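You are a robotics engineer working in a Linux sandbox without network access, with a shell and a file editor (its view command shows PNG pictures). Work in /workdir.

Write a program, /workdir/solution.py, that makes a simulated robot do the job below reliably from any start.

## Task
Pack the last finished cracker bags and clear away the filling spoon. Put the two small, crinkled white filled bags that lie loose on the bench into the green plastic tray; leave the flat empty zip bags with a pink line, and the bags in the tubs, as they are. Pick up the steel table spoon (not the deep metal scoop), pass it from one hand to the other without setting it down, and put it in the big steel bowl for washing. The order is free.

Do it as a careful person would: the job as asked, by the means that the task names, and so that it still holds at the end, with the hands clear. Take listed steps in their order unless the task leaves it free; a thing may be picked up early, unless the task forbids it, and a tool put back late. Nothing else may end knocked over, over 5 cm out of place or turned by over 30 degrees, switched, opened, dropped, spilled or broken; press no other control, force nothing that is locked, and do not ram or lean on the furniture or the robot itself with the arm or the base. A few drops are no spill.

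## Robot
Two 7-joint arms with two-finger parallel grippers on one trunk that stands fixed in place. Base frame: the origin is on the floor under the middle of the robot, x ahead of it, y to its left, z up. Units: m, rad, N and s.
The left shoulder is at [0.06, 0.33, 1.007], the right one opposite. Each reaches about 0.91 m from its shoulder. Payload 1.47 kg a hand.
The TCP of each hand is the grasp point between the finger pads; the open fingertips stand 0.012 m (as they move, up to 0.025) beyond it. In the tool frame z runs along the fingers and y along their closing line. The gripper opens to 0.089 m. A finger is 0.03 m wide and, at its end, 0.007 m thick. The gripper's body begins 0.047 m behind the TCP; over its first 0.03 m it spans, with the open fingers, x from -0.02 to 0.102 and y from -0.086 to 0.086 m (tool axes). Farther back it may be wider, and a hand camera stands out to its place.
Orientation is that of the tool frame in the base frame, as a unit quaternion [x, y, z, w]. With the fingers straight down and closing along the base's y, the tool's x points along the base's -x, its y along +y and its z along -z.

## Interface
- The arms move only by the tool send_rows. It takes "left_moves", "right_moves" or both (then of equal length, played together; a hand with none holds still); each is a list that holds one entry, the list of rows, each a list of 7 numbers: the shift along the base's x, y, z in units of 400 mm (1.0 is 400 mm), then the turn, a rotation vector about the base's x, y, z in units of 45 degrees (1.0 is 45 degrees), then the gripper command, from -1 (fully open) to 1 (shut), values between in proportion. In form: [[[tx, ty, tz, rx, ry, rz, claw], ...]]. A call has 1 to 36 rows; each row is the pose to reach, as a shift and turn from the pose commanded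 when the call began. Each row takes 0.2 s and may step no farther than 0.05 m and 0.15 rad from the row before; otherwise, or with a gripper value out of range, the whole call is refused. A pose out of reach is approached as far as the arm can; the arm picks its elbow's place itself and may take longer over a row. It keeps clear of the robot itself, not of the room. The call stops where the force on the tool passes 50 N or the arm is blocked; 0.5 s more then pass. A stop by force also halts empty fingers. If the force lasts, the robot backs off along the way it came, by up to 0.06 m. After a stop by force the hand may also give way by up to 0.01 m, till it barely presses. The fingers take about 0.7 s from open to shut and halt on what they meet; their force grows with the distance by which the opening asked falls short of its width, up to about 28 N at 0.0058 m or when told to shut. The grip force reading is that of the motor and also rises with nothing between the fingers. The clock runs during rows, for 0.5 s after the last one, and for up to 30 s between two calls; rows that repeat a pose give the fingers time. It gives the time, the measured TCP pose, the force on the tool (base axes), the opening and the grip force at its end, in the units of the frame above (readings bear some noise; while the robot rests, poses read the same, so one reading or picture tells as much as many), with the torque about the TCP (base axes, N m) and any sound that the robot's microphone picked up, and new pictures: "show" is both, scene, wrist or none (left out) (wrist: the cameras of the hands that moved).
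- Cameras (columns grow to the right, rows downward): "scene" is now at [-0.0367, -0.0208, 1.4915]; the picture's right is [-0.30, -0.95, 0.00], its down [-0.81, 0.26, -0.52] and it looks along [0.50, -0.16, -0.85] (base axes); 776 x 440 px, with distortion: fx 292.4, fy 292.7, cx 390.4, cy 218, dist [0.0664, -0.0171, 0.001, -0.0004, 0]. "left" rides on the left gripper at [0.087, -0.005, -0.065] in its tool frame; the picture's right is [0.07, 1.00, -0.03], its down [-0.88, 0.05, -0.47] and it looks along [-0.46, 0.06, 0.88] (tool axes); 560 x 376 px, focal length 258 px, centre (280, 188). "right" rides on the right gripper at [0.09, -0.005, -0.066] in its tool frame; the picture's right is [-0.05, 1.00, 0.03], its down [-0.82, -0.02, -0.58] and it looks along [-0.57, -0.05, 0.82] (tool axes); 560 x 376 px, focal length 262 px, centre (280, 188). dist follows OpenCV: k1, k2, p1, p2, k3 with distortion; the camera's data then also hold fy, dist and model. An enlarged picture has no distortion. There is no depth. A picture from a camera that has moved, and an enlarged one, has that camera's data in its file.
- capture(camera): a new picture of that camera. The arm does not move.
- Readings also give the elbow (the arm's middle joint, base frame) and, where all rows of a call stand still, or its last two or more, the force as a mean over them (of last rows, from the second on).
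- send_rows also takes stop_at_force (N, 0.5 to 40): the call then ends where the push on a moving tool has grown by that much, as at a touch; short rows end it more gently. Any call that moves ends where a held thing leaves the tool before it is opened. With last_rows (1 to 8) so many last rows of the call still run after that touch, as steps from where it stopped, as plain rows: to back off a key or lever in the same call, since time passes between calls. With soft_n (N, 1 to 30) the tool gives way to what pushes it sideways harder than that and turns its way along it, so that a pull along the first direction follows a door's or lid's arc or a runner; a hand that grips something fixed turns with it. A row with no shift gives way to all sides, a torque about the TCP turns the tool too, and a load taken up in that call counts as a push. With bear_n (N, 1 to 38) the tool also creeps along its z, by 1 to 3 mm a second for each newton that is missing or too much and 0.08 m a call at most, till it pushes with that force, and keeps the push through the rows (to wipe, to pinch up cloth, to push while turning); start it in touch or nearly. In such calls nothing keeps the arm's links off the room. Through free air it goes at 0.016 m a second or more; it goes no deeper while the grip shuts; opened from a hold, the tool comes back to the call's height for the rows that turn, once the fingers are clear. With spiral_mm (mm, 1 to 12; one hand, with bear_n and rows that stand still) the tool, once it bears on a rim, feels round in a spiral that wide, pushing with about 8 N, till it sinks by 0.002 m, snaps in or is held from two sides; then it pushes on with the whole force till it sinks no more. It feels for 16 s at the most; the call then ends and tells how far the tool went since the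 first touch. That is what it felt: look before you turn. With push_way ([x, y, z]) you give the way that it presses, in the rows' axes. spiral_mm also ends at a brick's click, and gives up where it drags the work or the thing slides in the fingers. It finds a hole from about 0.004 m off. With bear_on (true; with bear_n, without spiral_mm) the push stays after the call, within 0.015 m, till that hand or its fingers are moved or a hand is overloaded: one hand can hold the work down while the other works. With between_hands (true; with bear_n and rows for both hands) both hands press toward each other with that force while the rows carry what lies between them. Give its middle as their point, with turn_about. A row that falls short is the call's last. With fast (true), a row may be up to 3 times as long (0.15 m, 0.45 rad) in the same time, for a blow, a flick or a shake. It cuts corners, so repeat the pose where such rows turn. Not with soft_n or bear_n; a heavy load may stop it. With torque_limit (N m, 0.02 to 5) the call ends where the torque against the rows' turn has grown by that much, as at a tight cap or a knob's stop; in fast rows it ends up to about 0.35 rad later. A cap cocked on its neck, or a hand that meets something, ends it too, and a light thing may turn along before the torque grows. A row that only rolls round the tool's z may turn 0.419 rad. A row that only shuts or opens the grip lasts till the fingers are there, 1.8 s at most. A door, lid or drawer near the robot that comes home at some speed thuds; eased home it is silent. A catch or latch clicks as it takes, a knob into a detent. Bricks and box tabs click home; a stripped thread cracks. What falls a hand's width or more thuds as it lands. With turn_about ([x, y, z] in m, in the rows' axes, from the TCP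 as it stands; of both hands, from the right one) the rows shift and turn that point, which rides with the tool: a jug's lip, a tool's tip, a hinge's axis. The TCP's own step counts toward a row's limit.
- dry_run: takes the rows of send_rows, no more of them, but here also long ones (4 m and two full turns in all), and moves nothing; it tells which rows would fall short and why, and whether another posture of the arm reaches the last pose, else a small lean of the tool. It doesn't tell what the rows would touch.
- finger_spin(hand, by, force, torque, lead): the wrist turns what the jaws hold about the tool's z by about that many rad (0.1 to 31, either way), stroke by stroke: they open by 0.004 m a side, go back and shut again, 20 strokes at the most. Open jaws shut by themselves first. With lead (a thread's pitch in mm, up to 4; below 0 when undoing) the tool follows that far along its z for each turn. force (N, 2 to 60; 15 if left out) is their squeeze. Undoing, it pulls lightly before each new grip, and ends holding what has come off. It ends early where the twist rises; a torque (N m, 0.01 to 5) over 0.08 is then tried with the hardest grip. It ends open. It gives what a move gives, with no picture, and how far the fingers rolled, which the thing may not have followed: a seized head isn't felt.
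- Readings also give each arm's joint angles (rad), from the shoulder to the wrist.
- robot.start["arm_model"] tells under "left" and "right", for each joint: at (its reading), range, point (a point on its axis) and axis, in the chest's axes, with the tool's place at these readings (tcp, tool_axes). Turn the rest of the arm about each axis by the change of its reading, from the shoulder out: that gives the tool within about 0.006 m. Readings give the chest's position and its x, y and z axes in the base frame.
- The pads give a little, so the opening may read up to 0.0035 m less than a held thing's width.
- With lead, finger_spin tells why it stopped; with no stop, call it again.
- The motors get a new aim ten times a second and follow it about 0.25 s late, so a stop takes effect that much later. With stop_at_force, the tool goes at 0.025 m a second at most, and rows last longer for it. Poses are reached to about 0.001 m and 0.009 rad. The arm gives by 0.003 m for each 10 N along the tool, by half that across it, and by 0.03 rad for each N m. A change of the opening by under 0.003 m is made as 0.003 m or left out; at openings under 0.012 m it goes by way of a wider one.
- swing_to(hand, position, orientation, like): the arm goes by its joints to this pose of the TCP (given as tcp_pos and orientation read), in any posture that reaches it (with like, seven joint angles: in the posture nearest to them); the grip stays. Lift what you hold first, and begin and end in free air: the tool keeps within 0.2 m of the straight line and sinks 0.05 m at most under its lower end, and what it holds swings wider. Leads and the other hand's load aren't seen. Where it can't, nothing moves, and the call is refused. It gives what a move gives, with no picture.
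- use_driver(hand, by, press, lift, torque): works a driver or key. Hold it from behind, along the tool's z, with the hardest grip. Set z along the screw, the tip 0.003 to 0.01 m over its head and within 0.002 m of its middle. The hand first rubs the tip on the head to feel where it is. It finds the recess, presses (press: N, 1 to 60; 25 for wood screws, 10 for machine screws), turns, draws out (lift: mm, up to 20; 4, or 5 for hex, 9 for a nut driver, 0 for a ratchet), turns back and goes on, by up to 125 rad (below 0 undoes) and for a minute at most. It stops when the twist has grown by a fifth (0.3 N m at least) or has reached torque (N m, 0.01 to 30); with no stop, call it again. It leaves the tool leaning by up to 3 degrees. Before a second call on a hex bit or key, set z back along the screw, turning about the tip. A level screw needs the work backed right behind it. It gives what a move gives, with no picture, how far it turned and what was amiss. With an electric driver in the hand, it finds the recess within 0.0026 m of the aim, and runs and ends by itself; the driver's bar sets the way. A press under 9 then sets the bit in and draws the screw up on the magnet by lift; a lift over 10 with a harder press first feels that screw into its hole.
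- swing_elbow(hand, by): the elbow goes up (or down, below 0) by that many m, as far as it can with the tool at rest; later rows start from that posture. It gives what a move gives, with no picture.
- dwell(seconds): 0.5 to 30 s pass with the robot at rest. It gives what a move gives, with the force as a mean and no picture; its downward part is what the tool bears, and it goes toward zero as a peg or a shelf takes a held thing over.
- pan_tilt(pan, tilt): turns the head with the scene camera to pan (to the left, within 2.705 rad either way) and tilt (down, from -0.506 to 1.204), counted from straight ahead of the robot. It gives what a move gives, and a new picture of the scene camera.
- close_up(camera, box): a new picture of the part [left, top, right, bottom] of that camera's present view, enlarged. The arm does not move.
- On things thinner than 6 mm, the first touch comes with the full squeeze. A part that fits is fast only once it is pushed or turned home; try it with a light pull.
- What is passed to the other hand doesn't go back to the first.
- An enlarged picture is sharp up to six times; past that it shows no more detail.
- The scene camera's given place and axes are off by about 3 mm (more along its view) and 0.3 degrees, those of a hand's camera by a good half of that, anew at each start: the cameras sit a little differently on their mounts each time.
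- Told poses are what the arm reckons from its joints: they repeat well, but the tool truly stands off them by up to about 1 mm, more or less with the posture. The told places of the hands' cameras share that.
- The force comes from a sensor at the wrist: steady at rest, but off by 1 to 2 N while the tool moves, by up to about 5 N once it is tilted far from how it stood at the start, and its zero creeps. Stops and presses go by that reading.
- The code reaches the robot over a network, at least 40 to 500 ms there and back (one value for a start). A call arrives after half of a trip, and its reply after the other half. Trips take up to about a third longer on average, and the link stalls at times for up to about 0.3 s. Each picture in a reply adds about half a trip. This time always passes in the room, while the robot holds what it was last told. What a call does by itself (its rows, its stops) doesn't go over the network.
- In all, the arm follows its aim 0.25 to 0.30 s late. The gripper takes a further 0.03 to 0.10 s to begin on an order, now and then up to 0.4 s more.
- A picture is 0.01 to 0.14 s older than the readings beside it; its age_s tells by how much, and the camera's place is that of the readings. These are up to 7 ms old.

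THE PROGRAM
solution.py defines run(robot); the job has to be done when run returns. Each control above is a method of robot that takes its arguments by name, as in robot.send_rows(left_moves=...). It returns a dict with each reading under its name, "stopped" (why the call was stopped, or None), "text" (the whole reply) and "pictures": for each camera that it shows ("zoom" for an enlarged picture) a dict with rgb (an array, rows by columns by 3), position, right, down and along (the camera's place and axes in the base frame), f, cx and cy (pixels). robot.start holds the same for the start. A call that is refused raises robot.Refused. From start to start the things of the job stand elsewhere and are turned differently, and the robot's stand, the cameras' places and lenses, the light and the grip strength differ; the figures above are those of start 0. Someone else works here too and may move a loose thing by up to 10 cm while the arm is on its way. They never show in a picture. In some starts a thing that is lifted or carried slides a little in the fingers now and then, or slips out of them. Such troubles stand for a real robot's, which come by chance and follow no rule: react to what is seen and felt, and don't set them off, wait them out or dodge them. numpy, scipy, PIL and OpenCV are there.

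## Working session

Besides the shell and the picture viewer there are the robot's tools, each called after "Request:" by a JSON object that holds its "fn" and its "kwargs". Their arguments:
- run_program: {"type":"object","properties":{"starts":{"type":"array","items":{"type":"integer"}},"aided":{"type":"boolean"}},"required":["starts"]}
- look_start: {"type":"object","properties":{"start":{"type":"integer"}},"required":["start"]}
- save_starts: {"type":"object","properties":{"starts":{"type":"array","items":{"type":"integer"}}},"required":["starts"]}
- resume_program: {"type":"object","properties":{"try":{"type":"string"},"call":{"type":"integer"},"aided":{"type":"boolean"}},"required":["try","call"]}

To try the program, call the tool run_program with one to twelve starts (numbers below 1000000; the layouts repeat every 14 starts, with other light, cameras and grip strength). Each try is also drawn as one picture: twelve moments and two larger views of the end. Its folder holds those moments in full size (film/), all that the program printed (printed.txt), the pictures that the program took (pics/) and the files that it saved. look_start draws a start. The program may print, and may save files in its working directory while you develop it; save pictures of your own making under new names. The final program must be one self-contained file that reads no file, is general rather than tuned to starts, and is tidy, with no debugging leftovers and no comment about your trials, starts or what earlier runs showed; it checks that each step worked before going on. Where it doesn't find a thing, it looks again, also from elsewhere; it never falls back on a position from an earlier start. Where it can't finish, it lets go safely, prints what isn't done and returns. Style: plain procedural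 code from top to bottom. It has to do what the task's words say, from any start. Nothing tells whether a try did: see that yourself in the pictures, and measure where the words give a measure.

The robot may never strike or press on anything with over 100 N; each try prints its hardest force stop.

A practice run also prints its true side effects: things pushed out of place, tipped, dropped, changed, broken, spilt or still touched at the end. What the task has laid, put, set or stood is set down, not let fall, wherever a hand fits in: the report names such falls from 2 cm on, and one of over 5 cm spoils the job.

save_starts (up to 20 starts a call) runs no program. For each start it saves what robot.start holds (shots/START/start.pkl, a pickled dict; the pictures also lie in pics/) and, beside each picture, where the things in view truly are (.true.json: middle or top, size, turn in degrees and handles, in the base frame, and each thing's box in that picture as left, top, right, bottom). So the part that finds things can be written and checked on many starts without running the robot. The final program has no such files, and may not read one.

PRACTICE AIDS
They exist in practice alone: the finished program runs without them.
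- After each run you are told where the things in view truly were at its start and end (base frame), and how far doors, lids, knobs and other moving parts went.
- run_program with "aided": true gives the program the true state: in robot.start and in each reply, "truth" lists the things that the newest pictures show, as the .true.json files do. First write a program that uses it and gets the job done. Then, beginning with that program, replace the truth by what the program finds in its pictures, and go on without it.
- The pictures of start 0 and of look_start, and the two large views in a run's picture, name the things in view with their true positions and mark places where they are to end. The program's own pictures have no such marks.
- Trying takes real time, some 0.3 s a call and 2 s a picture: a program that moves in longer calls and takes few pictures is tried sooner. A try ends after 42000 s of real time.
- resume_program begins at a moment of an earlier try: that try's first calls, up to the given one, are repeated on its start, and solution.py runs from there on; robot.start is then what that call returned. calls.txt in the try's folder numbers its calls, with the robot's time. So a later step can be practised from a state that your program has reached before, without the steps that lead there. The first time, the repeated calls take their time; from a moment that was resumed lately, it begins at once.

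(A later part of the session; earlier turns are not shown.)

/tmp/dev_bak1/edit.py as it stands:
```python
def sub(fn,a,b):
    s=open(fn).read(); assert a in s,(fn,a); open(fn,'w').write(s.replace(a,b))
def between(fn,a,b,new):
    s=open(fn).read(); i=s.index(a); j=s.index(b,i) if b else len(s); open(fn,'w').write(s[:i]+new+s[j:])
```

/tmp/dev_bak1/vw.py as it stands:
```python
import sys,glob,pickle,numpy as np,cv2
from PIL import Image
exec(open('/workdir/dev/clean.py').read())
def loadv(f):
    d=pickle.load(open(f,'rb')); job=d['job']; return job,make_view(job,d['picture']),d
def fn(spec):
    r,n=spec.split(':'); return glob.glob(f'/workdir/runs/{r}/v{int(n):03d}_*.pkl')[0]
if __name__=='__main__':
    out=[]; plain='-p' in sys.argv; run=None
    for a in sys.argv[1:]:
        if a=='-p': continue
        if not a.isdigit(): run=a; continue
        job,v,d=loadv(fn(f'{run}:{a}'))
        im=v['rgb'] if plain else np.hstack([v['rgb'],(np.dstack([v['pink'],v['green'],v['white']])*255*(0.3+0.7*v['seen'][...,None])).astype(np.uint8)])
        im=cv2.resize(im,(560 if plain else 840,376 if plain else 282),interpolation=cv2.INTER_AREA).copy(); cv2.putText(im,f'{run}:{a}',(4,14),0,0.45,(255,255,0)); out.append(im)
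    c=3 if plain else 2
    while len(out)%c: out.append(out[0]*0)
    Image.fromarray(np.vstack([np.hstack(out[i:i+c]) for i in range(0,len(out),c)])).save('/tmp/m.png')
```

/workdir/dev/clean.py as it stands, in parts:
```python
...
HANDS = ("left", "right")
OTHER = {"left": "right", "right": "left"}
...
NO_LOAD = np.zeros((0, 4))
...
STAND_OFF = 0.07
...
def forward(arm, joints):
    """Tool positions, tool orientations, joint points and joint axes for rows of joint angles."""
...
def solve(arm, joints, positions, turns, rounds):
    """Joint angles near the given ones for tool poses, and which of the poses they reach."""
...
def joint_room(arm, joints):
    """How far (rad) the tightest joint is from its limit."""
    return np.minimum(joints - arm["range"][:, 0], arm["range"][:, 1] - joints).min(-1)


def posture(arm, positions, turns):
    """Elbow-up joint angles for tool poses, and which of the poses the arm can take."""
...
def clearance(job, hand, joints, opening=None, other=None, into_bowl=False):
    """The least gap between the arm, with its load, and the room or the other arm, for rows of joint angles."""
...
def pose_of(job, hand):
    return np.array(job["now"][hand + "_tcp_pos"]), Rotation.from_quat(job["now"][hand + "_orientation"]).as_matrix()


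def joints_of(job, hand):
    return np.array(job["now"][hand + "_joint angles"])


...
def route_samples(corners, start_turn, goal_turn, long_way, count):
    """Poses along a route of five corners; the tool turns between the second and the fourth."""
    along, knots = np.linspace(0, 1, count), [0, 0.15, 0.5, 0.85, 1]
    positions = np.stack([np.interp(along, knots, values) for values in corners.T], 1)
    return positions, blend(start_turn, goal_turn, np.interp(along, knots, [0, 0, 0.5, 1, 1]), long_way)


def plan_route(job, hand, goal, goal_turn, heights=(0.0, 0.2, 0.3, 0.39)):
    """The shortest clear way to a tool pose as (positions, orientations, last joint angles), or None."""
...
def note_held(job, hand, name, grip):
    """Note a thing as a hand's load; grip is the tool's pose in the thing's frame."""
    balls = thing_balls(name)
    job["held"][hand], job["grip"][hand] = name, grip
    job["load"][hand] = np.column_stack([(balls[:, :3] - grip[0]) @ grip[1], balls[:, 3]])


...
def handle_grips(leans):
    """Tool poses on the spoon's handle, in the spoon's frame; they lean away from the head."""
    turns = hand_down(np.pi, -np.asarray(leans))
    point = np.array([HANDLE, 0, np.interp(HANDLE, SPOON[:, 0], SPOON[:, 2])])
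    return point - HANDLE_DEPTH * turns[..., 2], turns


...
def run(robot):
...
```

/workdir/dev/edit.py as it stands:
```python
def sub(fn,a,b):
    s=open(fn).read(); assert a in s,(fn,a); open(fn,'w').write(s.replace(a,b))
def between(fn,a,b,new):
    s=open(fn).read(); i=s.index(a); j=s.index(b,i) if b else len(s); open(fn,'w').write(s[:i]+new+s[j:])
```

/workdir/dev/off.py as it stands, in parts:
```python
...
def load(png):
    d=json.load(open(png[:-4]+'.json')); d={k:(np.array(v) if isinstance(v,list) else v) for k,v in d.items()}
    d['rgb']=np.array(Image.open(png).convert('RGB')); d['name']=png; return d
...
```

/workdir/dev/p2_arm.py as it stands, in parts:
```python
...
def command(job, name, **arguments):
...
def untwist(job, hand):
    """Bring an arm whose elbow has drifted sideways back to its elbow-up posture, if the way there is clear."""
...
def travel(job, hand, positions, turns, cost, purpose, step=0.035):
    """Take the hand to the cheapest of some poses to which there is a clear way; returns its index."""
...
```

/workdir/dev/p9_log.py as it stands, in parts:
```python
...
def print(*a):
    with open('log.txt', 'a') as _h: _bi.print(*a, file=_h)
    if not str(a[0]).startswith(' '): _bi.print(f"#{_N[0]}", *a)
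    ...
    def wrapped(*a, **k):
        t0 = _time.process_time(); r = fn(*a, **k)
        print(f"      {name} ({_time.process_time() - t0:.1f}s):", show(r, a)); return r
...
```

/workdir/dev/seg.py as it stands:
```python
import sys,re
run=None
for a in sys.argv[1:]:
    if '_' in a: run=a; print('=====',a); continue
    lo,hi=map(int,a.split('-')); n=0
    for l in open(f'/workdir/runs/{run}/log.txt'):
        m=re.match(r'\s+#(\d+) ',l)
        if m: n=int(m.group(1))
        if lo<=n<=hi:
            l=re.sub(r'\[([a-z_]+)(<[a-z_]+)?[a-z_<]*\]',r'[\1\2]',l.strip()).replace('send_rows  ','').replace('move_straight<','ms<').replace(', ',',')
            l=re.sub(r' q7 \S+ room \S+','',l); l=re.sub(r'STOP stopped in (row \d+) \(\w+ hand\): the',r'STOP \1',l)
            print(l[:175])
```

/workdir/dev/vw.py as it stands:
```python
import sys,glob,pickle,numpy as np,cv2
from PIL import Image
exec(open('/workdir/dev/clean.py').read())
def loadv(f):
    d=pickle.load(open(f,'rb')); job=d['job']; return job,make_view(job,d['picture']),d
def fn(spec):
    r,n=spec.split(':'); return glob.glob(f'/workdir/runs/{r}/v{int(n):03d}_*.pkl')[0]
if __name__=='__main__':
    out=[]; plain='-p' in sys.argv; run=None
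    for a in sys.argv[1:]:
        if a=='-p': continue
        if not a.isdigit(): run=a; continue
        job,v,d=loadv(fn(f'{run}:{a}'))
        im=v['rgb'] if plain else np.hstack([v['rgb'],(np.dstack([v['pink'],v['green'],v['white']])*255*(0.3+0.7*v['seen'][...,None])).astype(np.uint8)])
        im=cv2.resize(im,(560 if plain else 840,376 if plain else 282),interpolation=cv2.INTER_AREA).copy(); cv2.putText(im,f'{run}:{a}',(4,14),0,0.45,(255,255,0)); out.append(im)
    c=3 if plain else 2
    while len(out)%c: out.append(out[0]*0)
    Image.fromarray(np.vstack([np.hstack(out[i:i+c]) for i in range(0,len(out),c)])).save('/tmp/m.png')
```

Request:
{"fn": "run_program", "kwargs": {"starts": [90029,90009,90023]}}

```text
start 90029: the program ran to its end; ended at 250 s after 93 calls; force stops 0; side effects: none; picture: runs/037_start90029/film.png
truly, at the start (base frame, m): fresh cracker bag middle [0.382, -0.052, 0.721], turned 66.0 degrees; green tray top [0.878, -0.164, 0.715], turned 3.0 degrees; fresh cracker bag middle [0.528, -0.058, 0.721], turned -88.0 degrees; spoon middle [0.394, -0.193, 0.72], turned -14.0 degrees; mixing bowl top [0.355, 0.149, 0.715], turned -8.0 degrees; mixed cracker bag middle [0.55, 0.173, 0.899], turned -107.0 degrees; mixed cracker bag middle [0.534, 0.105, 0.877], turned -74.0 degrees; mixed cracker bag middle [0.591, 0.116, 0.899], turned -88.0 degrees; mixed cracker bag middle [0.592, 0.173, 0.905], turned -168.0 degrees; mixed cracker bag middle [0.594, 0.083, 0.909], turned 157.0 degrees; mixed cracker bag middle [0.542, 0.166, 0.842], turned -120.0 degrees; mixed cracker bag middle [0.561, 0.142, 0.851], turned -76.0 degrees; mixed cracker bag middle [0.6, 0.122, 0.88], turned 155.0 degrees; steel mixing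 bowl middle [0.355, 0.149, 0.774], turned -8.0 degrees; mixed cracker bag middle [0.582, 0.046, 0.864], turned -37.0 degrees; mixed cracker bag middle [0.647, 0.038, 0.891], turned 63.0 degrees
truly, at the end (base frame, m): fresh cracker bag middle [0.822, -0.212, 0.724]; green tray top [0.878, -0.164, 0.715], turned 3.0 degrees; fresh cracker bag middle [0.785, -0.123, 0.724]; spoon middle [0.362, 0.175, 0.76], turned -104.0 degrees; mixing bowl top [0.355, 0.148, 0.715], turned -8.0 degrees
#93 cpu 47.9

start 90009: the program ran to its end; ended at 436 s after 188 calls; force stops 0; side effects: none; picture: runs/037_start90009/film.png
truly, at the start (base frame, m): fresh cracker bag middle [0.364, -0.172, 0.737], turned 52.0 degrees; green tray top [0.933, -0.309, 0.731], turned -177.0 degrees; fresh cracker bag middle [0.483, -0.198, 0.737], turned 85.0 degrees; spoon middle [0.352, -0.273, 0.736], turned 9.0 degrees; mixing bowl top [0.347, 0.083, 0.731], turned 99.0 degrees; mixed cracker bag middle [0.536, 0.056, 0.915], turned -115.0 degrees; mixed cracker bag middle [0.511, -0.009, 0.893], turned -81.0 degrees; mixed cracker bag middle [0.569, -0.006, 0.915], turned -95.0 degrees; mixed cracker bag middle [0.568, -0.038, 0.924], turned 150.0 degrees; mixed cracker bag middle [0.578, 0.051, 0.921], turned -176.0 degrees; mixed cracker bag middle [0.543, 0.024, 0.867], turned -83.0 degrees; mixed cracker bag middle [0.527, 0.05, 0.858], turned -128.0 degrees; mixed cracker bag middle [0.579, -0.001, 0.896], turned 148.0 degrees; mixed cracker bag middle [0.552, -0.074, 0.88], turned -45.0 degrees; mixed cracker bag middle [0.565, 0.007, 0.847], turned 173.0 degrees; mixed cracker bag middle [0.598, -0.026, 0.875], turned -117.0 degrees
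truly, at the end (base frame, m): fresh cracker bag middle [0.873, -0.259, 0.74]; green tray top [0.933, -0.309, 0.731], turned -177.0 degrees; fresh cracker bag middle [0.874, -0.361, 0.74]; spoon middle [0.343, 0.11, 0.775], turned -81.0 degrees; mixing bowl top [0.347, 0.083, 0.731], turned 99.0 degrees
truly, parts that move: kitchen scale tare button slides from 0 (shut) to 2 (open) mm: -0 at the start, -0 to -0 on the way, -0 at the end
#77 Trouble: the left hand has no clear way to the spoon.
#95 Trouble: the right hand's move ended early (stopped in row 6 (right hand): the held thing left the tool; the commanded pose is now the measured one).
#111 Trouble: the right hand's move ended early (stopped in row 6 (right hand): the held thing left the tool; the commanded pose is now the measured one).
#131 Trouble: the left hand has no clear way to the spoon.
#151 Trouble: the left hand has no clear way to the spoon.
#188 cpu 75.2

start 90023: the program ran to its end; ended at 260 s after 109 calls; force stops 0; side effects: none; picture: runs/037_start90023/film.png
truly, at the start (base frame, m): fresh cracker bag middle [0.364, -0.172, 0.737], turned 52.0 degrees; green tray top [0.933, -0.309, 0.731], turned -177.0 degrees; fresh cracker bag middle [0.483, -0.198, 0.737], turned 85.0 degrees; spoon middle [0.352, -0.273, 0.736], turned 9.0 degrees; mixing bowl top [0.347, 0.083, 0.731], turned 99.0 degrees; mixed cracker bag middle [0.536, 0.056, 0.915], turned -115.0 degrees; mixed cracker bag middle [0.568, -0.038, 0.924], turned 150.0 degrees; mixed cracker bag middle [0.511, -0.009, 0.893], turned -81.0 degrees; mixed cracker bag middle [0.569, -0.006, 0.915], turned -95.0 degrees; mixed cracker bag middle [0.578, 0.051, 0.921], turned -176.0 degrees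; mixed cracker bag middle [0.579, -0.001, 0.896], turned 148.0 degrees; mixed cracker bag middle [0.543, 0.024, 0.867], turned -83.0 degrees; mixed cracker bag middle [0.527, 0.05, 0.858], turned -128.0 degrees; mixed cracker bag middle [0.618, -0.031, 0.914], turned -1.0 degrees; mixed cracker bag middle [0.552, -0.074, 0.88], turned -45.0 degrees; mixed cracker bag middle [0.661, 0.024, 0.939], turned -6.0 degrees
truly, at the end (base frame, m): fresh cracker bag middle [0.872, -0.265, 0.74]; green tray top [0.933, -0.309, 0.731], turned -177.0 degrees; fresh cracker bag middle [0.847, -0.367, 0.74]; spoon middle [0.354, 0.102, 0.776], turned -99.0 degrees; mixing bowl top [0.347, 0.083, 0.731], turned 99.0 degrees
truly, parts that move: kitchen scale tare button slides from 0 (shut) to 2 (open) mm: -0 at the start, -0 to -0 on the way, -0 at the end
#72 Trouble: the right hand's move ended early (stopped in row 6 (right hand): the held thing left the tool; the commanded pose is now the measured one).
#109 cpu 51.3
```

```bash
cd /workdir/dev && python3 seg.py 037_start90009 72-80 128-132 148-152 168-178 | cut -c1-200; grep -n "find_tubs\|find_bowl" ../runs/037_start90009/log.txt | cut -c1-260; ls ../runs/037_start90009/*.pkl | tr '\n' ' ' | sed 's#../runs/037_start90009/##g'
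```

```text
===== 037_start90009
#72 t=179.9 [set_grip<pick_spoon] R rows 2 p[0.3597,-0.271,0.7538] w0.0077 g26.2 F[0.0,0.0,0.0] gap 0.028
#73 t=179.9 capture right [look<look_at_neck_grip]
fit_spoon_in_fingers (0.2s): (0.94,'sag',3,'pinch',[0.006,0.0,0.014])
#74 t=182.3 [ms<lift] R rows 6 p[0.3597,-0.2705,0.8141] w0.0077 g25.8 F[0.3,-0.4,-0.2] gap 0.089
#75 t=184.2 [set_grip<hand_over] L rows 2 p[0.3554,0.536,1.1273] w0.0451 g0.0 F[0.1,0.1,-0.2] gap 0.119
plan_handover (1.0s): (1017,np.float64(2.09))
#76 t=187.8 [travel<hand_over] R rows 9 p[0.4115,-0.1977,0.8195] w0.0077 g25.1 F[-0.2,-0.1,-0.6] gap 0.071
#77 t=187.8 capture right [look<look_at_neck_grip]
fit_spoon_in_fingers (0.2s): (0.81,'sag',3,'pinch',[0.006,0.0,0.014])
Trouble: the left hand has no clear way to the spoon.
#78 t=196.5 [travel<put_back] R rows 36 p[0.3981,-0.2104,0.8419] w0.0077 g25.2 F[0.1,0.0,-0.6] gap 0.096
#79 t=197.6 [travel<put_back] R rows 2 p[0.3967,-0.2119,0.8424] w0.0077 g25.9 F[-0.4,-0.2,-0.7] gap 0.094
#80 t=204.4 [touch<lower_spoon] R rows 36 p[0.3963,-0.2113,0.7574] w0.0072 g25.5 F[0.0,-0.2,-0.3] gap 0.032 STOP row 31 force on the tool changed by as much as was asked; the 
#128 t=295.4 [set_grip<hand_over] L rows 2 p[0.3554,0.536,1.1273] w0.0451 g0.1 F[0.0,0.2,-0.1] gap 0.119
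plan_handover (1.1s): (1121,np.float64(2.28))
#129 t=304.4 [travel<hand_over] R rows 36 p[0.4331,-0.1944,0.8187] w0.0077 g25.9 F[-0.1,-0.5,-0.7] gap 0.057
#130 t=305.5 [travel<hand_over] R rows 2 p[0.434,-0.1936,0.8205] w0.0077 g25.8 F[-0.2,-0.1,-0.5] gap 0.053
#131 t=305.5 capture right [look<look_at_neck_grip]
fit_spoon_in_fingers (0.1s): (0.79,'sag',3,'pinch',[0.005,0.0,0.014])
Trouble: the left hand has no clear way to the spoon.
#132 t=308.6 [travel<put_back] R rows 8 p[0.4066,-0.2202,0.842] w0.0077 g25.5 F[0.2,0.1,-0.2] gap 0.092
#148 t=339.3 [ms<lift] R rows 6 p[0.4074,-0.2234,0.8141] w0.0072 g26.0 F[0.0,-0.3,-0.4] gap 0.089
#149 t=340.5 [set_grip<hand_over] L rows 2 p[0.3554,0.536,1.1273] w0.0451 g0.1 F[-0.1,0.1,0.1] gap 0.119
plan_handover (1.0s): (1085,np.float64(2.2))
#150 t=343.9 [travel<hand_over] R rows 8 p[0.4193,-0.1897,0.8192] w0.0072 g25.3 F[-0.3,-0.5,-0.4] gap 0.059
#151 t=343.9 capture right [look<look_at_neck_grip]
fit_spoon_in_fingers (0.2s): (0.79,'sag',3,'pinch',[0.008,0.0,0.014])
Trouble: the left hand has no clear way to the spoon.
#152 t=346.5 [travel<put_back] R rows 5 p[0.4102,-0.2214,0.8433] w0.0072 g25.8 F[0.2,0.0,-0.6] gap 0.089
#168 t=379.0 [ms<lift] R rows 6 p[0.4103,-0.2211,0.8141] w0.0072 g25.8 F[-0.1,-0.1,-0.5] gap 0.088
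#169 t=380.1 [set_grip<hand_over] L rows 2 p[0.3554,0.536,1.1273] w0.0451 g0.1 F[-0.1,0.0,0.0] gap 0.119
plan_handover (1.1s): (1011,np.float64(2.44))
#170 t=384.3 [travel<hand_over] R rows 12 p[0.4111,-0.2346,0.8798] w0.0072 g25.7 F[-0.1,-0.4,-0.4] gap 0.096
#171 t=384.3 capture right [look<look_at_neck_grip]
fit_spoon_in_fingers (0.2s): (0.76,'sag',6,'pinch',[0.008,0.0,0.015])
#172 t=391.0 [travel<hand_over] L rows 22 p[0.4106,-0.1508,0.9481] w0.0451 g0.0 F[0.0,0.1,-0.2] gap 0.035
#173 t=395.5 [hand_over<fetch_spoon] L rows 15 p[0.4103,-0.173,0.8812] w0.0451 g0.0 F[0.1,0.3,0.1] gap 0.013
#174 t=397.0 [set_grip<hand_over] L rows 2 p[0.4103,-0.173,0.8812] w0.0115 g26.1 F[-0.2,0.3,0.0] gap -0.005
#175 t=398.5 [set_grip<let_go] R rows 2 p[0.4111,-0.2347,0.8796] w0.04 g0.0 F[-0.4,-0.7,0.0] gap -0.018
#176 t=400.4 [ms<hand_over] R rows 6 p[0.4104,-0.2527,0.9471] w0.04 g0.0 F[-0.2,-1.0,-0.3] gap 0.055
#177 t=403.1 [travel<park] R rows 10 p[0.3547,-0.5374,1.1272] w0.04 g0.0 F[-0.5,-0.7,0.6] gap 0.121
#178 t=410.4 [travel<lay_in_bowl] L rows 27 p[0.3326,0.1455,1.024] w0.0115 g26.1 F[-0.1,-0.2,-0.5] gap 0.081
2:      find_bowl (0.5s): {'place': [0.348, 0.082, 0.724], 'held by': None}
7:      find_tubs (0.6s): [{'place': [0.606, -0.008, 0.724], 'radius': 0.133, 'rim': 0.245}, {'place': [0.966, 0.001, 0.724], 'radius': 0.149, 'rim': 0.265}]
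14:      find_tubs (0.6s): [{'place': [0.615, 0.001, 0.724], 'radius': 0.137, 'rim': 0.235}, {'place': [1.002, -0.005, 0.724], 'radius': 0.149, 'rim': 0.245}]
22:      find_bowl (0.6s): {'place': [0.345, 0.079, 0.728], 'held by': None}
27:      find_tubs (0.7s): [{'place': [0.606, 0.001, 0.728], 'radius': 0.133, 'rim': 0.235}, {'place': [0.996, -0.005, 0.728], 'radius': 0.149, 'rim': 0.245}]
272:      find_bowl (0.1s): {'place': [0.348, 0.085, 0.727], 'held by': None}
v000_left.pkl v000_right.pkl v000_scene.pkl v004_right.pkl v007_right.pkl v010_left.pkl v013_right.pkl v016_right.pkl v018_right.pkl v022_right.pkl v025_right.pkl v028_right.pkl v036_right.pkl v039_right.pkl v042_right.pkl v044_right.pkl v048_right.pkl v051_right.pkl v053_right.pkl v061_right.pkl v063_right.pkl v066_right.pkl v068_right.pkl v073_right.pkl v077_right.pkl v084_right.pkl v087_right.pkl v089_right.pkl v094_right.pkl v100_right.pkl v103_right.pkl v105_right.pkl v110_right.pkl v116_right.pkl v119_right.pkl v121_right.pkl v126_right.pkl v131_right.pkl v137_right.pkl v140_right.pkl v142_right.pkl v147_right.pkl v151_right.pkl v157_right.pkl v160_right.pkl v162_right.pkl v167_right.pkl v171_right.pkl v180_left.pkl v186_left.pkl 
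```

```bash
cd /workdir/dev && export OMP_NUM_THREADS=1 OPENBLAS_NUM_THREADS=1 && cat > t30.py <<'E'
from vw import *
import sys
np.set_printoptions(precision=3,suppress=True,linewidth=200)
for spec in sys.argv[1:]:
    job,v,d=loadv(fn(spec))
    giver=[h for h in HANDS if job['held'][h]][0]; taker=OTHER[giver]
    note_held(job,giver,'spoon',job['grip'][giver])
    p,R=pose_of(job,giver); g=job['grip'][giver]
    frame=R@g[1].T; origin=p-frame@g[0]
    print(spec,'origin',origin,'ypr',Rotation.from_matrix(frame).as_euler('ZYX',degrees=True),'giver q',joints_of(job,giver),'posture',posture(job['arms'][giver],p[None],R[None])[0])
    for lean in (32,45):
        sag=max(0,np.arcsin(g[1][2,0]))
        o,t=handle_grips(np.radians(lean)+sag); P=origin+frame@o; T=frame@t; S=P-STAND_OFF*T[:,2]
        arm=job['arms'][taker]
        q,ok=posture(arm,np.array([P,S]),np.array([T,T]))
        print(' lean',lean,'q',q[1],ok,'gap',clearance(job,taker,q),'gap no load',clearance({**job,'load':dict.fromkeys(HANDS,NO_LOAD)},taker,q))
        r=plan_route(job,taker,S,T); print('  route',r is not None)
        start,st=pose_of(job,taker)
        for h in (0.3,0.39):
          for lw in (False,True):
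            a=start; b=np.append(S[:2],job['bench']+h)
            pos,tu=route_samples(np.array([start,a,(a+b)/2,b,S]),st,T,lw,41)
            j=joints_of(job,taker)[None]; tr=[];re=[]
            for i in range(41):
                j,k=solve(arm,j,pos[i][None],tu[i][None],3); tr.append(j[0]); re.append(k[0])
            tr=np.array(tr); gp=clearance(job,taker,tr)
            print('   h',h,lw,'reached',all(re),'room',joint_room(arm,tr).min().round(2),'gap min',gp.min().round(3),gp.argmin(),'end q',tr[-1])
E
python3 t30.py 037_start90009:77 037_start90009:131 037_start90009:151
```

```text
037_start90009:77 origin [ 0.4   -0.191  0.797] ypr [-29.764  17.699   0.261] giver q [-1.449 -1.007  1.546  2.314  1.119  1.473 -0.026] posture [[0.258 0.066 0.014 2.411 0.244 0.858 0.614]]
 lean 32 q [ 1.136  0.239 -0.048  2.066 -0.274  0.601 -2.364] [ True  True] gap [-0.059 -0.083] gap no load [-0.059 -0.083]
  route False
   h 0.3 False reached True room -0.05 gap min -0.104 38 end q [-0.818 -1.058  1.621  1.983  1.143  1.031  3.018]
   h 0.3 True reached True room 0.63 gap min -0.098 36 end q [ 0.686  0.263  0.423  2.054 -0.462  0.64  -2.235]
   h 0.39 False reached True room -0.09 gap min -0.105 38 end q [-0.817 -1.103  1.596  1.979  1.182  1.07   3.003]
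   h 0.39 True reached True room 0.58 gap min -0.09 37 end q [ 0.674  0.264  0.436  2.053 -0.468  0.641 -2.232]
 lean 45 q [ 1.221  0.171 -0.127  2.245 -0.777  0.378 -1.884] [ True  True] gap [-0.022 -0.059] gap no load [-0.022 -0.059]
  route False
   h 0.3 False reached True room 0.03 gap min -0.114 35 end q [-0.62  -1.262  1.571  2.174  1.408  0.875  2.948]
   h 0.3 True reached True room 0.81 gap min -0.083 35 end q [ 0.666  0.192  0.444  2.225 -0.936  0.45  -1.78 ]
   h 0.39 False reached True room 0.0 gap min -0.118 37 end q [-0.622 -1.342  1.537  2.172  1.461  0.949  2.938]
   h 0.39 True reached True room 0.68 gap min -0.081 37 end q [ 0.665  0.192  0.445  2.225 -0.936  0.45  -1.78 ]
037_start90009:131 origin [ 0.422 -0.187  0.798] ypr [-29.79   17.779   0.115] giver q [-1.529 -0.977  1.6    2.231  1.098  1.459  0.002] posture [[0.248 0.131 0.018 2.324 0.235 0.883 0.619]]
 lean 32 q [ 1.092  0.257 -0.046  2.039 -0.249  0.6   -2.425] [ True  True] gap [-0.056 -0.078] gap no load [-0.056 -0.078]
  route False
   h 0.3 False reached True room -0.06 gap min -0.095 38 end q [-0.891 -0.959  1.69   1.964  1.062  0.957  3.017]
   h 0.3 True reached True room 0.59 gap min -0.095 36 end q [ 0.661  0.281  0.407  2.027 -0.445  0.638 -2.291]
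   h 0.39 False reached True room -0.1 gap min -0.096 39 end q [-0.888 -0.994  1.669  1.96   1.095  0.986  3.002]
   h 0.39 True reached True room 0.54 gap min -0.091 37 end q [ 0.65   0.282  0.42   2.027 -0.451  0.639 -2.288]
 lean 45 q [ 1.183  0.186 -0.138  2.229 -0.74   0.352 -1.957] [ True  True] gap [-0.018 -0.054] gap no load [-0.018 -0.054]
  route False
   h 0.3 False reached True room 0.04 gap min -0.106 35 end q [-0.686 -1.146  1.623  2.158  1.352  0.781  2.914]
   h 0.3 True reached True room 0.76 gap min -0.08 34 end q [ 0.653  0.206  0.408  2.208 -0.914  0.424 -1.842]
   h 0.39 False reached True room 0.01 gap min -0.109 37 end q [-0.684 -1.22   1.59   2.155  1.405  0.848  2.9  ]
   h 0.39 True reached True room 0.64 gap min -0.077 37 end q [ 0.653  0.206  0.408  2.208 -0.914  0.424 -1.842]
037_start90009:151 origin [ 0.408 -0.183  0.797] ypr [-30.164  15.141   0.087] giver q [-1.484 -0.719  1.663  2.3    0.939  1.253  0.117] posture [[0.267 0.099 0.016 2.371 0.249 0.871 0.63 ]]
 lean 32 q [ 1.109  0.232 -0.045  2.08  -0.254  0.591 -2.407] [ True  True] gap [-0.028 -0.058] gap no load [-0.028 -0.058]
  route False
   h 0.3 False reached True room -0.03 gap min -0.079 34 end q [-0.836 -1.012  1.643  1.998  1.118  1.     2.995]
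   h 0.3 True reached True room 0.59 gap min -0.079 34 end q [ 0.683  0.253  0.398  2.07  -0.43   0.624 -2.287]
   h 0.39 False reached True room -0.08 gap min -0.081 36 end q [-0.834 -1.055  1.619  1.995  1.156  1.037  2.979]
   h 0.39 True reached True room 0.54 gap min -0.081 36 end q [ 0.671  0.255  0.412  2.069 -0.436  0.625 -2.283]
 lean 45 q [ 1.189  0.163 -0.125  2.263 -0.761  0.354 -1.925] [ True  True] gap [ 0.012 -0.015] gap no load [ 0.012 -0.015]
  route False
   h 0.3 False reached True room 0.05 gap min -0.065 34 end q [-0.636 -1.211  1.588  2.191  1.399  0.841  2.909]
   h 0.3 True reached True room 0.76 gap min -0.06 34 end q [ 0.664  0.181  0.413  2.244 -0.912  0.418 -1.825]
   h 0.39 False reached True room 0.03 gap min -0.069 34 end q [-0.637 -1.291  1.555  2.188  1.452  0.913  2.898]
   h 0.39 True reached True room 0.64 gap min -0.069 34 end q [ 0.661  0.181  0.416  2.244 -0.913  0.418 -1.824]
```

```bash
cd /workdir/dev && export OMP_NUM_THREADS=1 OPENBLAS_NUM_THREADS=1 && cat > t31.py <<'E'
from vw import *
import sys
np.set_printoptions(precision=2,suppress=True,linewidth=200)
for f in sorted(glob.glob('../runs/037_start90009/v*.pkl'))[14:]:
    d=pickle.load(open(f,'rb')); job=d['job']; h='right'; arm=job['arms'][h]; q=joints_of(job,h); p,R=pose_of(job,h)
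    (u,),(ok,)=posture(arm,p[None],R[None])
    out=[]
    for n in (1,2,3,4):
        st,k=solve(arm,np.linspace(q,u,n+1),p[None],R[None],6)
        way=np.vstack([np.linspace(a,b,7) for a,b in zip(st,st[1:])])
        out.append((round(float(np.linalg.norm(forward(arm,way)[0]-p,axis=1).max()),3),round(float(clearance(job,h,way).min()),3),bool(k.all())))
    print(f[-14:-4],d['who'][1][:14],p,q,ok,out)
E
python3 t31.py; grep -h swing_to ../runs/034*/log.txt ../runs/037*/log.txt | sed 's/.*\] \(left\|right\) like/\1/' | cut -c1-250 | head -20; grep -h swing_to ../runs/034*/log.txt | wc -l
```

```text
v042_right aim [ 0.48 -0.2   0.89] [ 0.41  0.   -0.12  2.27  0.01  0.87  0.38] True [(0.0, 0.021, True), (0.0, 0.021, True), (0.0, 0.021, True), (0.0, 0.021, True)]
v044_right aim [ 0.48 -0.2   0.81] [ 0.41  0.17 -0.1   2.33  0.03  0.65  0.37] True [(0.0, 0.025, True), (0.0, 0.025, True), (0.0, 0.025, True), (0.0, 0.025, True)]
v048_right pick_bag [ 0.48 -0.2   0.75] [ 0.4   0.33 -0.09  2.35  0.06  0.47  0.35] True [(0.0, 0.032, True), (0.0, 0.032, True), (0.0, 0.032, True), (0.0, 0.032, True)]
v051_right still_held [ 0.48 -0.2   0.83] [ 0.4   0.13 -0.1   2.32  0.02  0.7   0.38] True [(0.0, 0.033, True), (0.0, 0.033, True), (0.0, 0.033, True), (0.0, 0.033, True)]
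v053_right look_from_abov [ 0.88 -0.32  0.93] [ 0.07  1.06 -0.11  0.73  0.11  0.83 -0.01] True [(0.0, 0.122, True), (0.0, 0.122, True), (0.0, 0.122, True), (0.0, 0.122, True)]
v061_right look_from_abov [ 0.82 -0.41  1.02] [-0.5   0.79  0.45  1.08  0.4   0.86 -1.13] True [(0.004, 0.218, True), (0.001, 0.218, True), (0.0, 0.218, True), (0.0, 0.218, True)]
v063_right look_from_abov [ 0.37 -0.34  1.05] [-0.89 -0.44  0.4   2.21  0.56  1.7  -2.33] True [(0.004, 0.119, True), (0.001, 0.12, True), (0.0, 0.121, True), (0.0, 0.121, True)]
v066_right aim [ 0.36 -0.27  0.89] [-1.05 -1.11  1.09  2.63  0.93  1.38 -0.76] True [(0.058, 0.042, True), (0.018, 0.061, True), (0.008, 0.063, True), (0.005, 0.063, True)]
v068_right aim [ 0.36 -0.27  0.81] [-1.1  -1.06  1.37  2.71  1.17  1.19 -0.8 ] True [(0.077, 0.054, True), (0.024, 0.063, True), (0.011, 0.063, True), (0.008, 0.063, True)]
v073_right look_at_neck_g [ 0.36 -0.27  0.75] [-1.23 -1.02  1.63  2.71  1.36  1.05 -0.86] True [(0.111, 0.028, True), (0.04, 0.028, True), (0.026, 0.027, True), (0.018, 0.028, True)]
v077_right look_at_neck_g [ 0.41 -0.2   0.82] [-1.45 -1.01  1.55  2.31  1.12  1.47 -0.03] True [(0.157, 0.05, True), (0.058, 0.07, True), (0.051, 0.058, True), (0.041, 0.067, True)]
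v084_right look_from_abov [ 0.36 -0.16  1.05] [-0.71 -1.17  1.01  2.24  0.45  1.46  1.06] True [(0.083, 0.058, True), (0.026, 0.113, True), (0.013, 0.115, True), (0.008, 0.115, True)]
v087_right aim [ 0.4  -0.21  0.89] [-1.26 -1.45  1.19  2.43  1.2   1.73  2.9 ] True [(0.134, 0.052, True), (0.107, 0.069, False), (0.102, 0.075, True), (0.096, 0.073, False)]
v089_right aim [ 0.4  -0.21  0.81] [-1.23 -1.52  1.41  2.52  1.41  1.62  2.9 ] True [(0.165, 0.062, True), (0.122, 0.041, False), (0.111, 0.047, True), (0.105, 0.042, False)]
v094_right look_at_neck_g [ 0.39 -0.21  0.75] [-1.22 -1.54  1.6   2.53  1.58  1.53  2.9 ] True [(0.204, 0.028, True), (0.149, 0.02, False), (0.134, 0.027, False), (0.127, 0.025, False)]
v100_right look_from_abov [ 0.42 -0.15  1.05] [-1.43 -0.98  1.35  1.62  0.47  1.95  1.94] True [(0.173, 0.082, True), (0.092, 0.063, True), (0.073, 0.079, True), (0.07, 0.072, True)]
v103_right aim [ 0.4  -0.22  0.89] [-1.27 -1.4   1.21  2.42  1.18  1.67  2.9 ] True [(0.131, 0.058, True), (0.106, 0.073, False), (0.101, 0.079, True), (0.094, 0.071, False)]
v105_right aim [ 0.4  -0.22  0.81] [-1.24 -1.47  1.42  2.5   1.38  1.58  2.9 ] True [(0.164, 0.059, True), (0.122, 0.038, False), (0.111, 0.046, True), (0.105, 0.04, False)]
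v110_right look_at_neck_g [ 0.4  -0.22  0.75] [-1.25 -1.48  1.61  2.52  1.56  1.48  2.88] True [(0.202, 0.028, True), (0.15, 0.018, False), (0.135, 0.027, False), (0.128, 0.025, False)]
v116_right look_from_abov [ 0.36 -0.16  1.05] [-0.67 -1.1   1.    2.25  0.39  1.42  1.1 ] True [(0.074, 0.063, True), (0.023, 0.112, True), (0.011, 0.117, True), (0.007, 0.118, True)]
v119_right aim [ 0.42 -0.23  0.89] [-1.33 -1.31  1.25  2.37  1.15  1.6   2.88] True [(0.137, 0.077, True), (0.111, 0.068, False), (0.104, 0.072, True), (0.103, 0.065, False)]
v121_right aim [ 0.42 -0.23  0.81] [-1.31 -1.36  1.46  2.46  1.35  1.48  2.85] True [(0.168, 0.053, True), (0.128, 0.031, False), (0.115, 0.041, True), (0.109, 0.033, False)]
v126_right look_at_neck_g [ 0.42 -0.23  0.75] [-1.34 -1.39  1.63  2.47  1.51  1.39  2.84] True [(0.211, 0.026, True), (0.162, 0.012, False), (0.145, 0.027, False), (0.138, 0.019, False)]
v131_right look_at_neck_g [ 0.43 -0.19  0.82] [-1.53 -0.98  1.6   2.23  1.1   1.46  0.  ] True [(0.176, 0.029, True), (0.079, 0.049, True), (0.072, 0.038, True), (0.063, 0.047, True)]
v137_right look_from_abov [ 0.37 -0.17  1.05] [-0.86 -1.33  1.    2.23  0.59  1.52  0.92] True [(0.104, 0.042, True), (0.031, 0.109, True), (0.018, 0.11, True), (0.01, 0.11, True)]
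v140_right aim [ 0.41 -0.22  0.89] [-1.12 -0.96  1.24  2.45  0.94  1.3   0.63] True [(0.084, 0.091, True), (0.027, 0.091, True), (0.012, 0.091, True), (0.009, 0.092, True)]
v142_right aim [ 0.41 -0.22  0.81] [-1.2  -0.95  1.5   2.52  1.13  1.11  0.57] True [(0.113, 0.078, True), (0.034, 0.088, True), (0.022, 0.088, True), (0.016, 0.088, True)]
v147_right look_at_neck_g [ 0.41 -0.22  0.75] [-1.33 -0.95  1.74  2.52  1.29  0.98  0.46] True [(0.155, 0.028, True), (0.084, 0.018, True), (0.071, 0.016, True), (0.068, 0.024, True)]
v151_right look_at_neck_g [ 0.42 -0.19  0.82] [-1.48 -0.72  1.66  2.3   0.94  1.25  0.12] True [(0.13, 0.039, True), (0.061, 0.054, True), (0.054, 0.045, True), (0.047, 0.05, True)]
v157_right look_from_abov [ 0.42 -0.16  1.05] [-1.3  -1.18  1.19  1.77  0.55  1.85  1.53] True [(0.171, 0.079, True), (0.058, 0.074, True), (0.055, 0.079, True), (0.034, 0.076, True)]
v160_right aim [ 0.41 -0.22  0.89] [-1.05 -0.79  1.22  2.46  0.81  1.17  0.35] True [(0.065, 0.087, True), (0.022, 0.088, True), (0.009, 0.088, True), (0.006, 0.088, True)]
v162_right aim [ 0.41 -0.22  0.81] [-1.2  -0.73  1.52  2.52  0.97  0.95  0.29] True [(0.092, 0.072, True), (0.032, 0.088, True), (0.014, 0.086, True), (0.014, 0.087, True)]
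v167_right look_at_neck_g [ 0.41 -0.22  0.75] [-1.4  -0.73  1.81  2.52  1.13  0.8   0.21] True [(0.134, 0.029, True), (0.079, 0.02, True), (0.069, 0.019, True), (0.067, 0.025, True)]
v171_right look_at_neck_g [ 0.41 -0.23  0.88] [-1.19 -0.76  1.2   2.52  1.04  1.26  0.94] True [(0.06, 0.097, True), (0.021, 0.112, True), (0.009, 0.112, True), (0.006, 0.112, True)]
/v180_left lay_in_bowl [ 0.35 -0.54  1.13] [-1.24 -0.44  0.47  1.95  0.19  1.58 -0.28] True [(0.007, 0.112, True), (0.002, 0.117, True), (0.001, 0.117, True), (0.001, 0.118, True)]
/v186_left lay_in_bowl [ 0.35 -0.54  1.13] [-1.24 -0.44  0.47  1.95  0.19  1.58 -0.28] True [(0.007, 0.112, True), (0.002, 0.117, True), (0.001, 0.117, True), (0.001, 0.118, True)]
left [0.2, -0.3, -0.0, 2.1, 0.5, 1.5, -2.0] elbow 1.293 -> 1.301 tcp moved [0.0004, 0.0001, 0.0002] q [0.9, -0.4, -0.6, 2.2, 0.3, 1.4, -1.8] -> [0.2, -0.3, -0.0, 2.2, 0.5, 1.5, -2.0] dt 1.7
right [0.3, 0.9, -0.0, 1.1, -0.1, 0.7, 0.3] elbow 1.119 -> 1.155 tcp moved [-0.0002, 0.0004, 0.0] q [0.7, 1.1, -0.9, 1.1, 0.8, 0.8, -0.1] -> [0.3, 0.9, -0.1, 1.1, -0.1, 0.6, 0.3] dt 2.0
right [0.4, -0.2, 0.0, 2.5, 0.0, 0.8, 0.6] elbow 1.3001 -> 1.304 tcp moved [0.0003, 0.0004, -0.0003] q [1.1, -0.3, -0.7, 2.5, -0.2, 0.8, 0.8] -> [0.4, -0.2, 0.0, 2.6, 0.0, 0.8, 0.6] dt 1.8
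right [0.2, 0.0, 0.0, 1.4, 0.2, 1.3, -0.5] elbow 1.2998 -> 1.2999 tcp moved [0.0, -0.0004, -0.0002] q [0.9, 0.0, -0.7, 1.4, 0.2, 1.3, -0.5] -> [0.9, 0.0, -0.7, 1.4, 0.2, 1.3, -0.5] dt 1.9
right [-0.2, 0.3, 0.1, 1.5, 0.5, 0.6, -0.8] elbow 1.2669 -> 1.274 tcp moved [-0.0006, -0.0002, 0.0011] q [0.5, 0.4, -0.7, 1.5, 0.9, 0.8, -0.9] -> [-0.2, 0.3, 0.1, 1.5, 0.5, 0.6, -0.7] dt 2.0
right [0.0, 1.1, -0.0, 0.7, -0.0, 0.8, 0.1] elbow 1.091 -> 1.107 tcp moved [-0.0003, 0.0008, 0.0008] q [0.3, 1.1, -0.6, 0.7, 0.6, 0.9, -0.2] -> [0.0, 1.1, 0.0, 0.8, -0.0, 0.8, 0.1] dt 1.8
right [0.5, 0.5, -0.0, 1.2, -0.3, 1.9, 2.6] elbow 1.237 -> 1.246 tcp moved [0.0007, -0.0001, 0.0001] q [1.0, 0.5, -0.7, 1.2, 0.0, 1.9, 2.4] -> [0.5, 0.5, -0.0, 1.2, -0.3, 1.9, 2.6] dt 1.9
right [0.2, -0.5, 0.0, 2.7, -0.0, 0.9, -0.0] elbow 1.217 -> 1.292 tcp moved [0.0003, 0.0, -0.0003] q [-0.9, -0.9, 1.0, 2.7, 0.8, 1.2, -0.6] -> [0.2, -0.5, 0.0, 2.7, 0.0, 0.9, -0.0] dt 2.2
left [1.1, 0.3, -0.0, 2.1, -0.3, 0.6, -2.4] elbow 1.2742 -> 1.2781 tcp moved [-0.0005, -0.0004, 0.0005] q [0.5, 0.3, 0.6, 2.0, -0.5, 0.7, -2.2] -> [1.1, 0.2, -0.0, 2.1, -0.3, 0.6, -2.4] dt 1.7
left [0.2, 0.2, -0.0, 1.6, -0.5, 1.5, 1.9] elbow 1.28 -> 1.284 tcp moved [-0.0001, 0.0009, 0.0005] q [-0.5, 0.3, 0.7, 1.6, -0.7, 1.6, 2.1] -> [0.2, 0.2, -0.0, 1.6, -0.5, 1.5, 1.9] dt 1.8
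left [-1.0, 0.7, -0.0, 1.0, -0.2, 1.0, 0.5] elbow 1.184 -> 1.1969 tcp moved [-0.0002, 0.0001, 0.0001] q [-0.6, 0.8, -0.7, 1.0, 0.4, 1.0, 0.2] -> [-1.0, 0.7, -0.1, 1.0, -0.2, 1.0, 0.5] dt 2.6
left [0.1, 0.0, -0.0, 2.2, -0.7, 0.8, 1.6] elbow 1.297 -> 1.297 tcp moved [0.0003, 0.0002, -0.0005] q [-0.4, 0.1, 0.5, 2.2, -0.7, 0.8, 1.6] -> [-0.1, 0.1, 0.2, 2.2, -0.7, 0.8, 1.6] dt 2.5
left [-1.3, 0.2, -0.0, 1.9, -0.0, 1.0, -0.5] elbow 1.2689 -> 1.2779 tcp moved [0.0, -0.0005, 0.0005] q [-0.6, 0.4, -0.8, 1.9, 0.3, 1.0, -0.7] -> [-1.3, 0.2, -0.0, 1.9, 0.0, 1.0, -0.5] dt 2.0
left [-0.2, -0.5, -0.0, 2.7, -0.0, 0.9, 1.7] elbow 1.2738 -> 1.2929 tcp moved [0.0006, 0.0005, 0.0003] q [-0.9, -0.6, 0.7, 2.7, 0.4, 1.0, 1.3] -> [-0.2, -0.5, -0.0, 2.7, -0.0, 0.9, 1.7] dt 1.7
left [-1.0, 0.6, -0.0, 1.3, -0.2, 0.8, 0.5] elbow 1.2129 -> 1.223 tcp moved [-0.0001, 0.0, 0.0002] q [-0.6, 0.7, -0.6, 1.3, 0.2, 0.8, 0.3] -> [-1.0, 0.6, -0.1, 1.3, -0.2, 0.8, 0.5] dt 2.4
right [-0.4, 0.4, 0.1, 1.6, 0.7, 0.7, -1.2] elbow 1.227 -> 1.255 tcp moved [-0.0003, 0.0, 0.0008] q [0.4, 0.6, -1.0, 1.5, 1.4, 1.0, -1.4] -> [-0.5, 0.4, 0.1, 1.6, 0.7, 0.7, -1.1] dt 2.3
right [0.6, 0.6, 0.0, 1.4, 0.0, 1.1, 1.2] elbow 1.202 -> 1.2159 tcp moved [0.0002, 0.0004, -0.0002] q [0.2, 0.7, 0.7, 1.4, -0.4, 1.2, 1.4] -> [0.6, 0.6, 0.0, 1.4, -0.0, 1.1, 1.2] dt 2.5
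right [0.7, -0.5, 0.0, 2.5, -0.0, 0.6, 0.1] elbow 1.276 -> 1.288 tcp moved [0.0002, -0.0004, -0.0008] q [0.2, -0.6, 0.5, 2.5, 0.5, 0.7, -0.3] -> [0.7, -0.5, 0.0, 2.5, -0.0, 0.6, 0.1] dt 1.7
right [0.3, 0.1, 0.0, 1.3, 0.2, 1.2, -0.4] elbow 1.2908 -> 1.2921 tcp moved [0.0, 0.0, -0.0003] q [1.0, 0.1, -0.7, 1.3, 0.3, 1.2, -0.4] -> [0.4, 0.1, -0.0, 1.3, 0.2, 1.2, -0.4] dt 1.8
right [-0.1, -0.1, 0.0, 2.0, 0.4, 1.6, -2.3] elbow 1.299 -> 1.3031 tcp moved [-0.0002, -0.0008, -0.0003] q [1.1, -0.2, -1.1, 2.0, 0.3, 1.5, -2.1] -> [-0.1, -0.1, -0.0, 2.0, 0.4, 1.6, -2.3] dt 2.2
52
```

```bash
cd /workdir/dev && export OMP_NUM_THREADS=1 OPENBLAS_NUM_THREADS=1 && python3 - <<'E'
from edit import *
between('p2_arm.py','def untwist(','def travel(','''def untwist(job, hand):
    """Bring an elbow that has drifted sideways back up: in one swing or, if the tool would stray too far, in four."""
    arm, (position, turn) = job["arms"][hand], pose_of(job, hand)
    (upright,), (reached,) = posture(arm, position[None], turn[None])
    leeway = min(0.06, (position[2] - job["bench"] - 0.07) / 2)
    for swings_left in (1, 4, 3, 2, 1):
        joints = joints_of(job, hand)
        drift = wrapped(joints - upright)
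        if not reached or abs(drift[2]) < 0.5:
            return
        (stage,), _ = solve(arm, (joints - drift / swings_left)[None], position[None], turn[None], 6)
        way = np.linspace(joints, stage, 12)
        stray = np.linalg.norm(forward(arm, way)[0] - position, axis=1).max()
        if stray < leeway and joint_room(arm, stage) > 0.05 and clearance(job, hand, way).min() > 0.005:
            with contextlib.suppress(Failed):
                command(job, "swing_to", hand=hand, position=position.tolist(),
                        orientation=Rotation.from_matrix(turn).as_quat().tolist(), like=stage.tolist())


''')
import subprocess
print(subprocess.run('grep -n "def angle_between\|% (2 \* np.pi)" p*.py',shell=True,capture_output=True,text=True).stdout)
E
cat ../runs/036_start90029/pics/092_right.json; python3 - <<'E'
import pickle,numpy as np
d=pickle.load(open('/workdir/runs/037_start90009/v073_right.pkl','rb')); print(d['job']['arms']['right']['range'])
E
```

```text
p1_head.py:85:def angle_between(a, b):
p2_arm.py:52:    joints[:, 6] = (joints[:, 6] + np.pi) % (2 * np.pi) - np.pi

{"position": [0.4862, -0.2208, 0.8088], "right": [-0.3032, -0.9526, 0.0256], "down": [-0.8343, 0.2784, 0.476], "along": [-0.4605, 0.1228, -0.8791], "f": 296.0, "cx": 280.0, "cy": 188.0, "age_s": 0.037}[[-3.05433  3.05433]
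 [-2.02458  2.05949]
 [-3.05433  3.05433]
 [-0.05236  3.15905]
 [-3.05433  3.05433]
 [-1.65806  3.10669]
 [-3.05433  3.05433]]<stdin>:23: SyntaxWarning: invalid escape sequence '\|'
```

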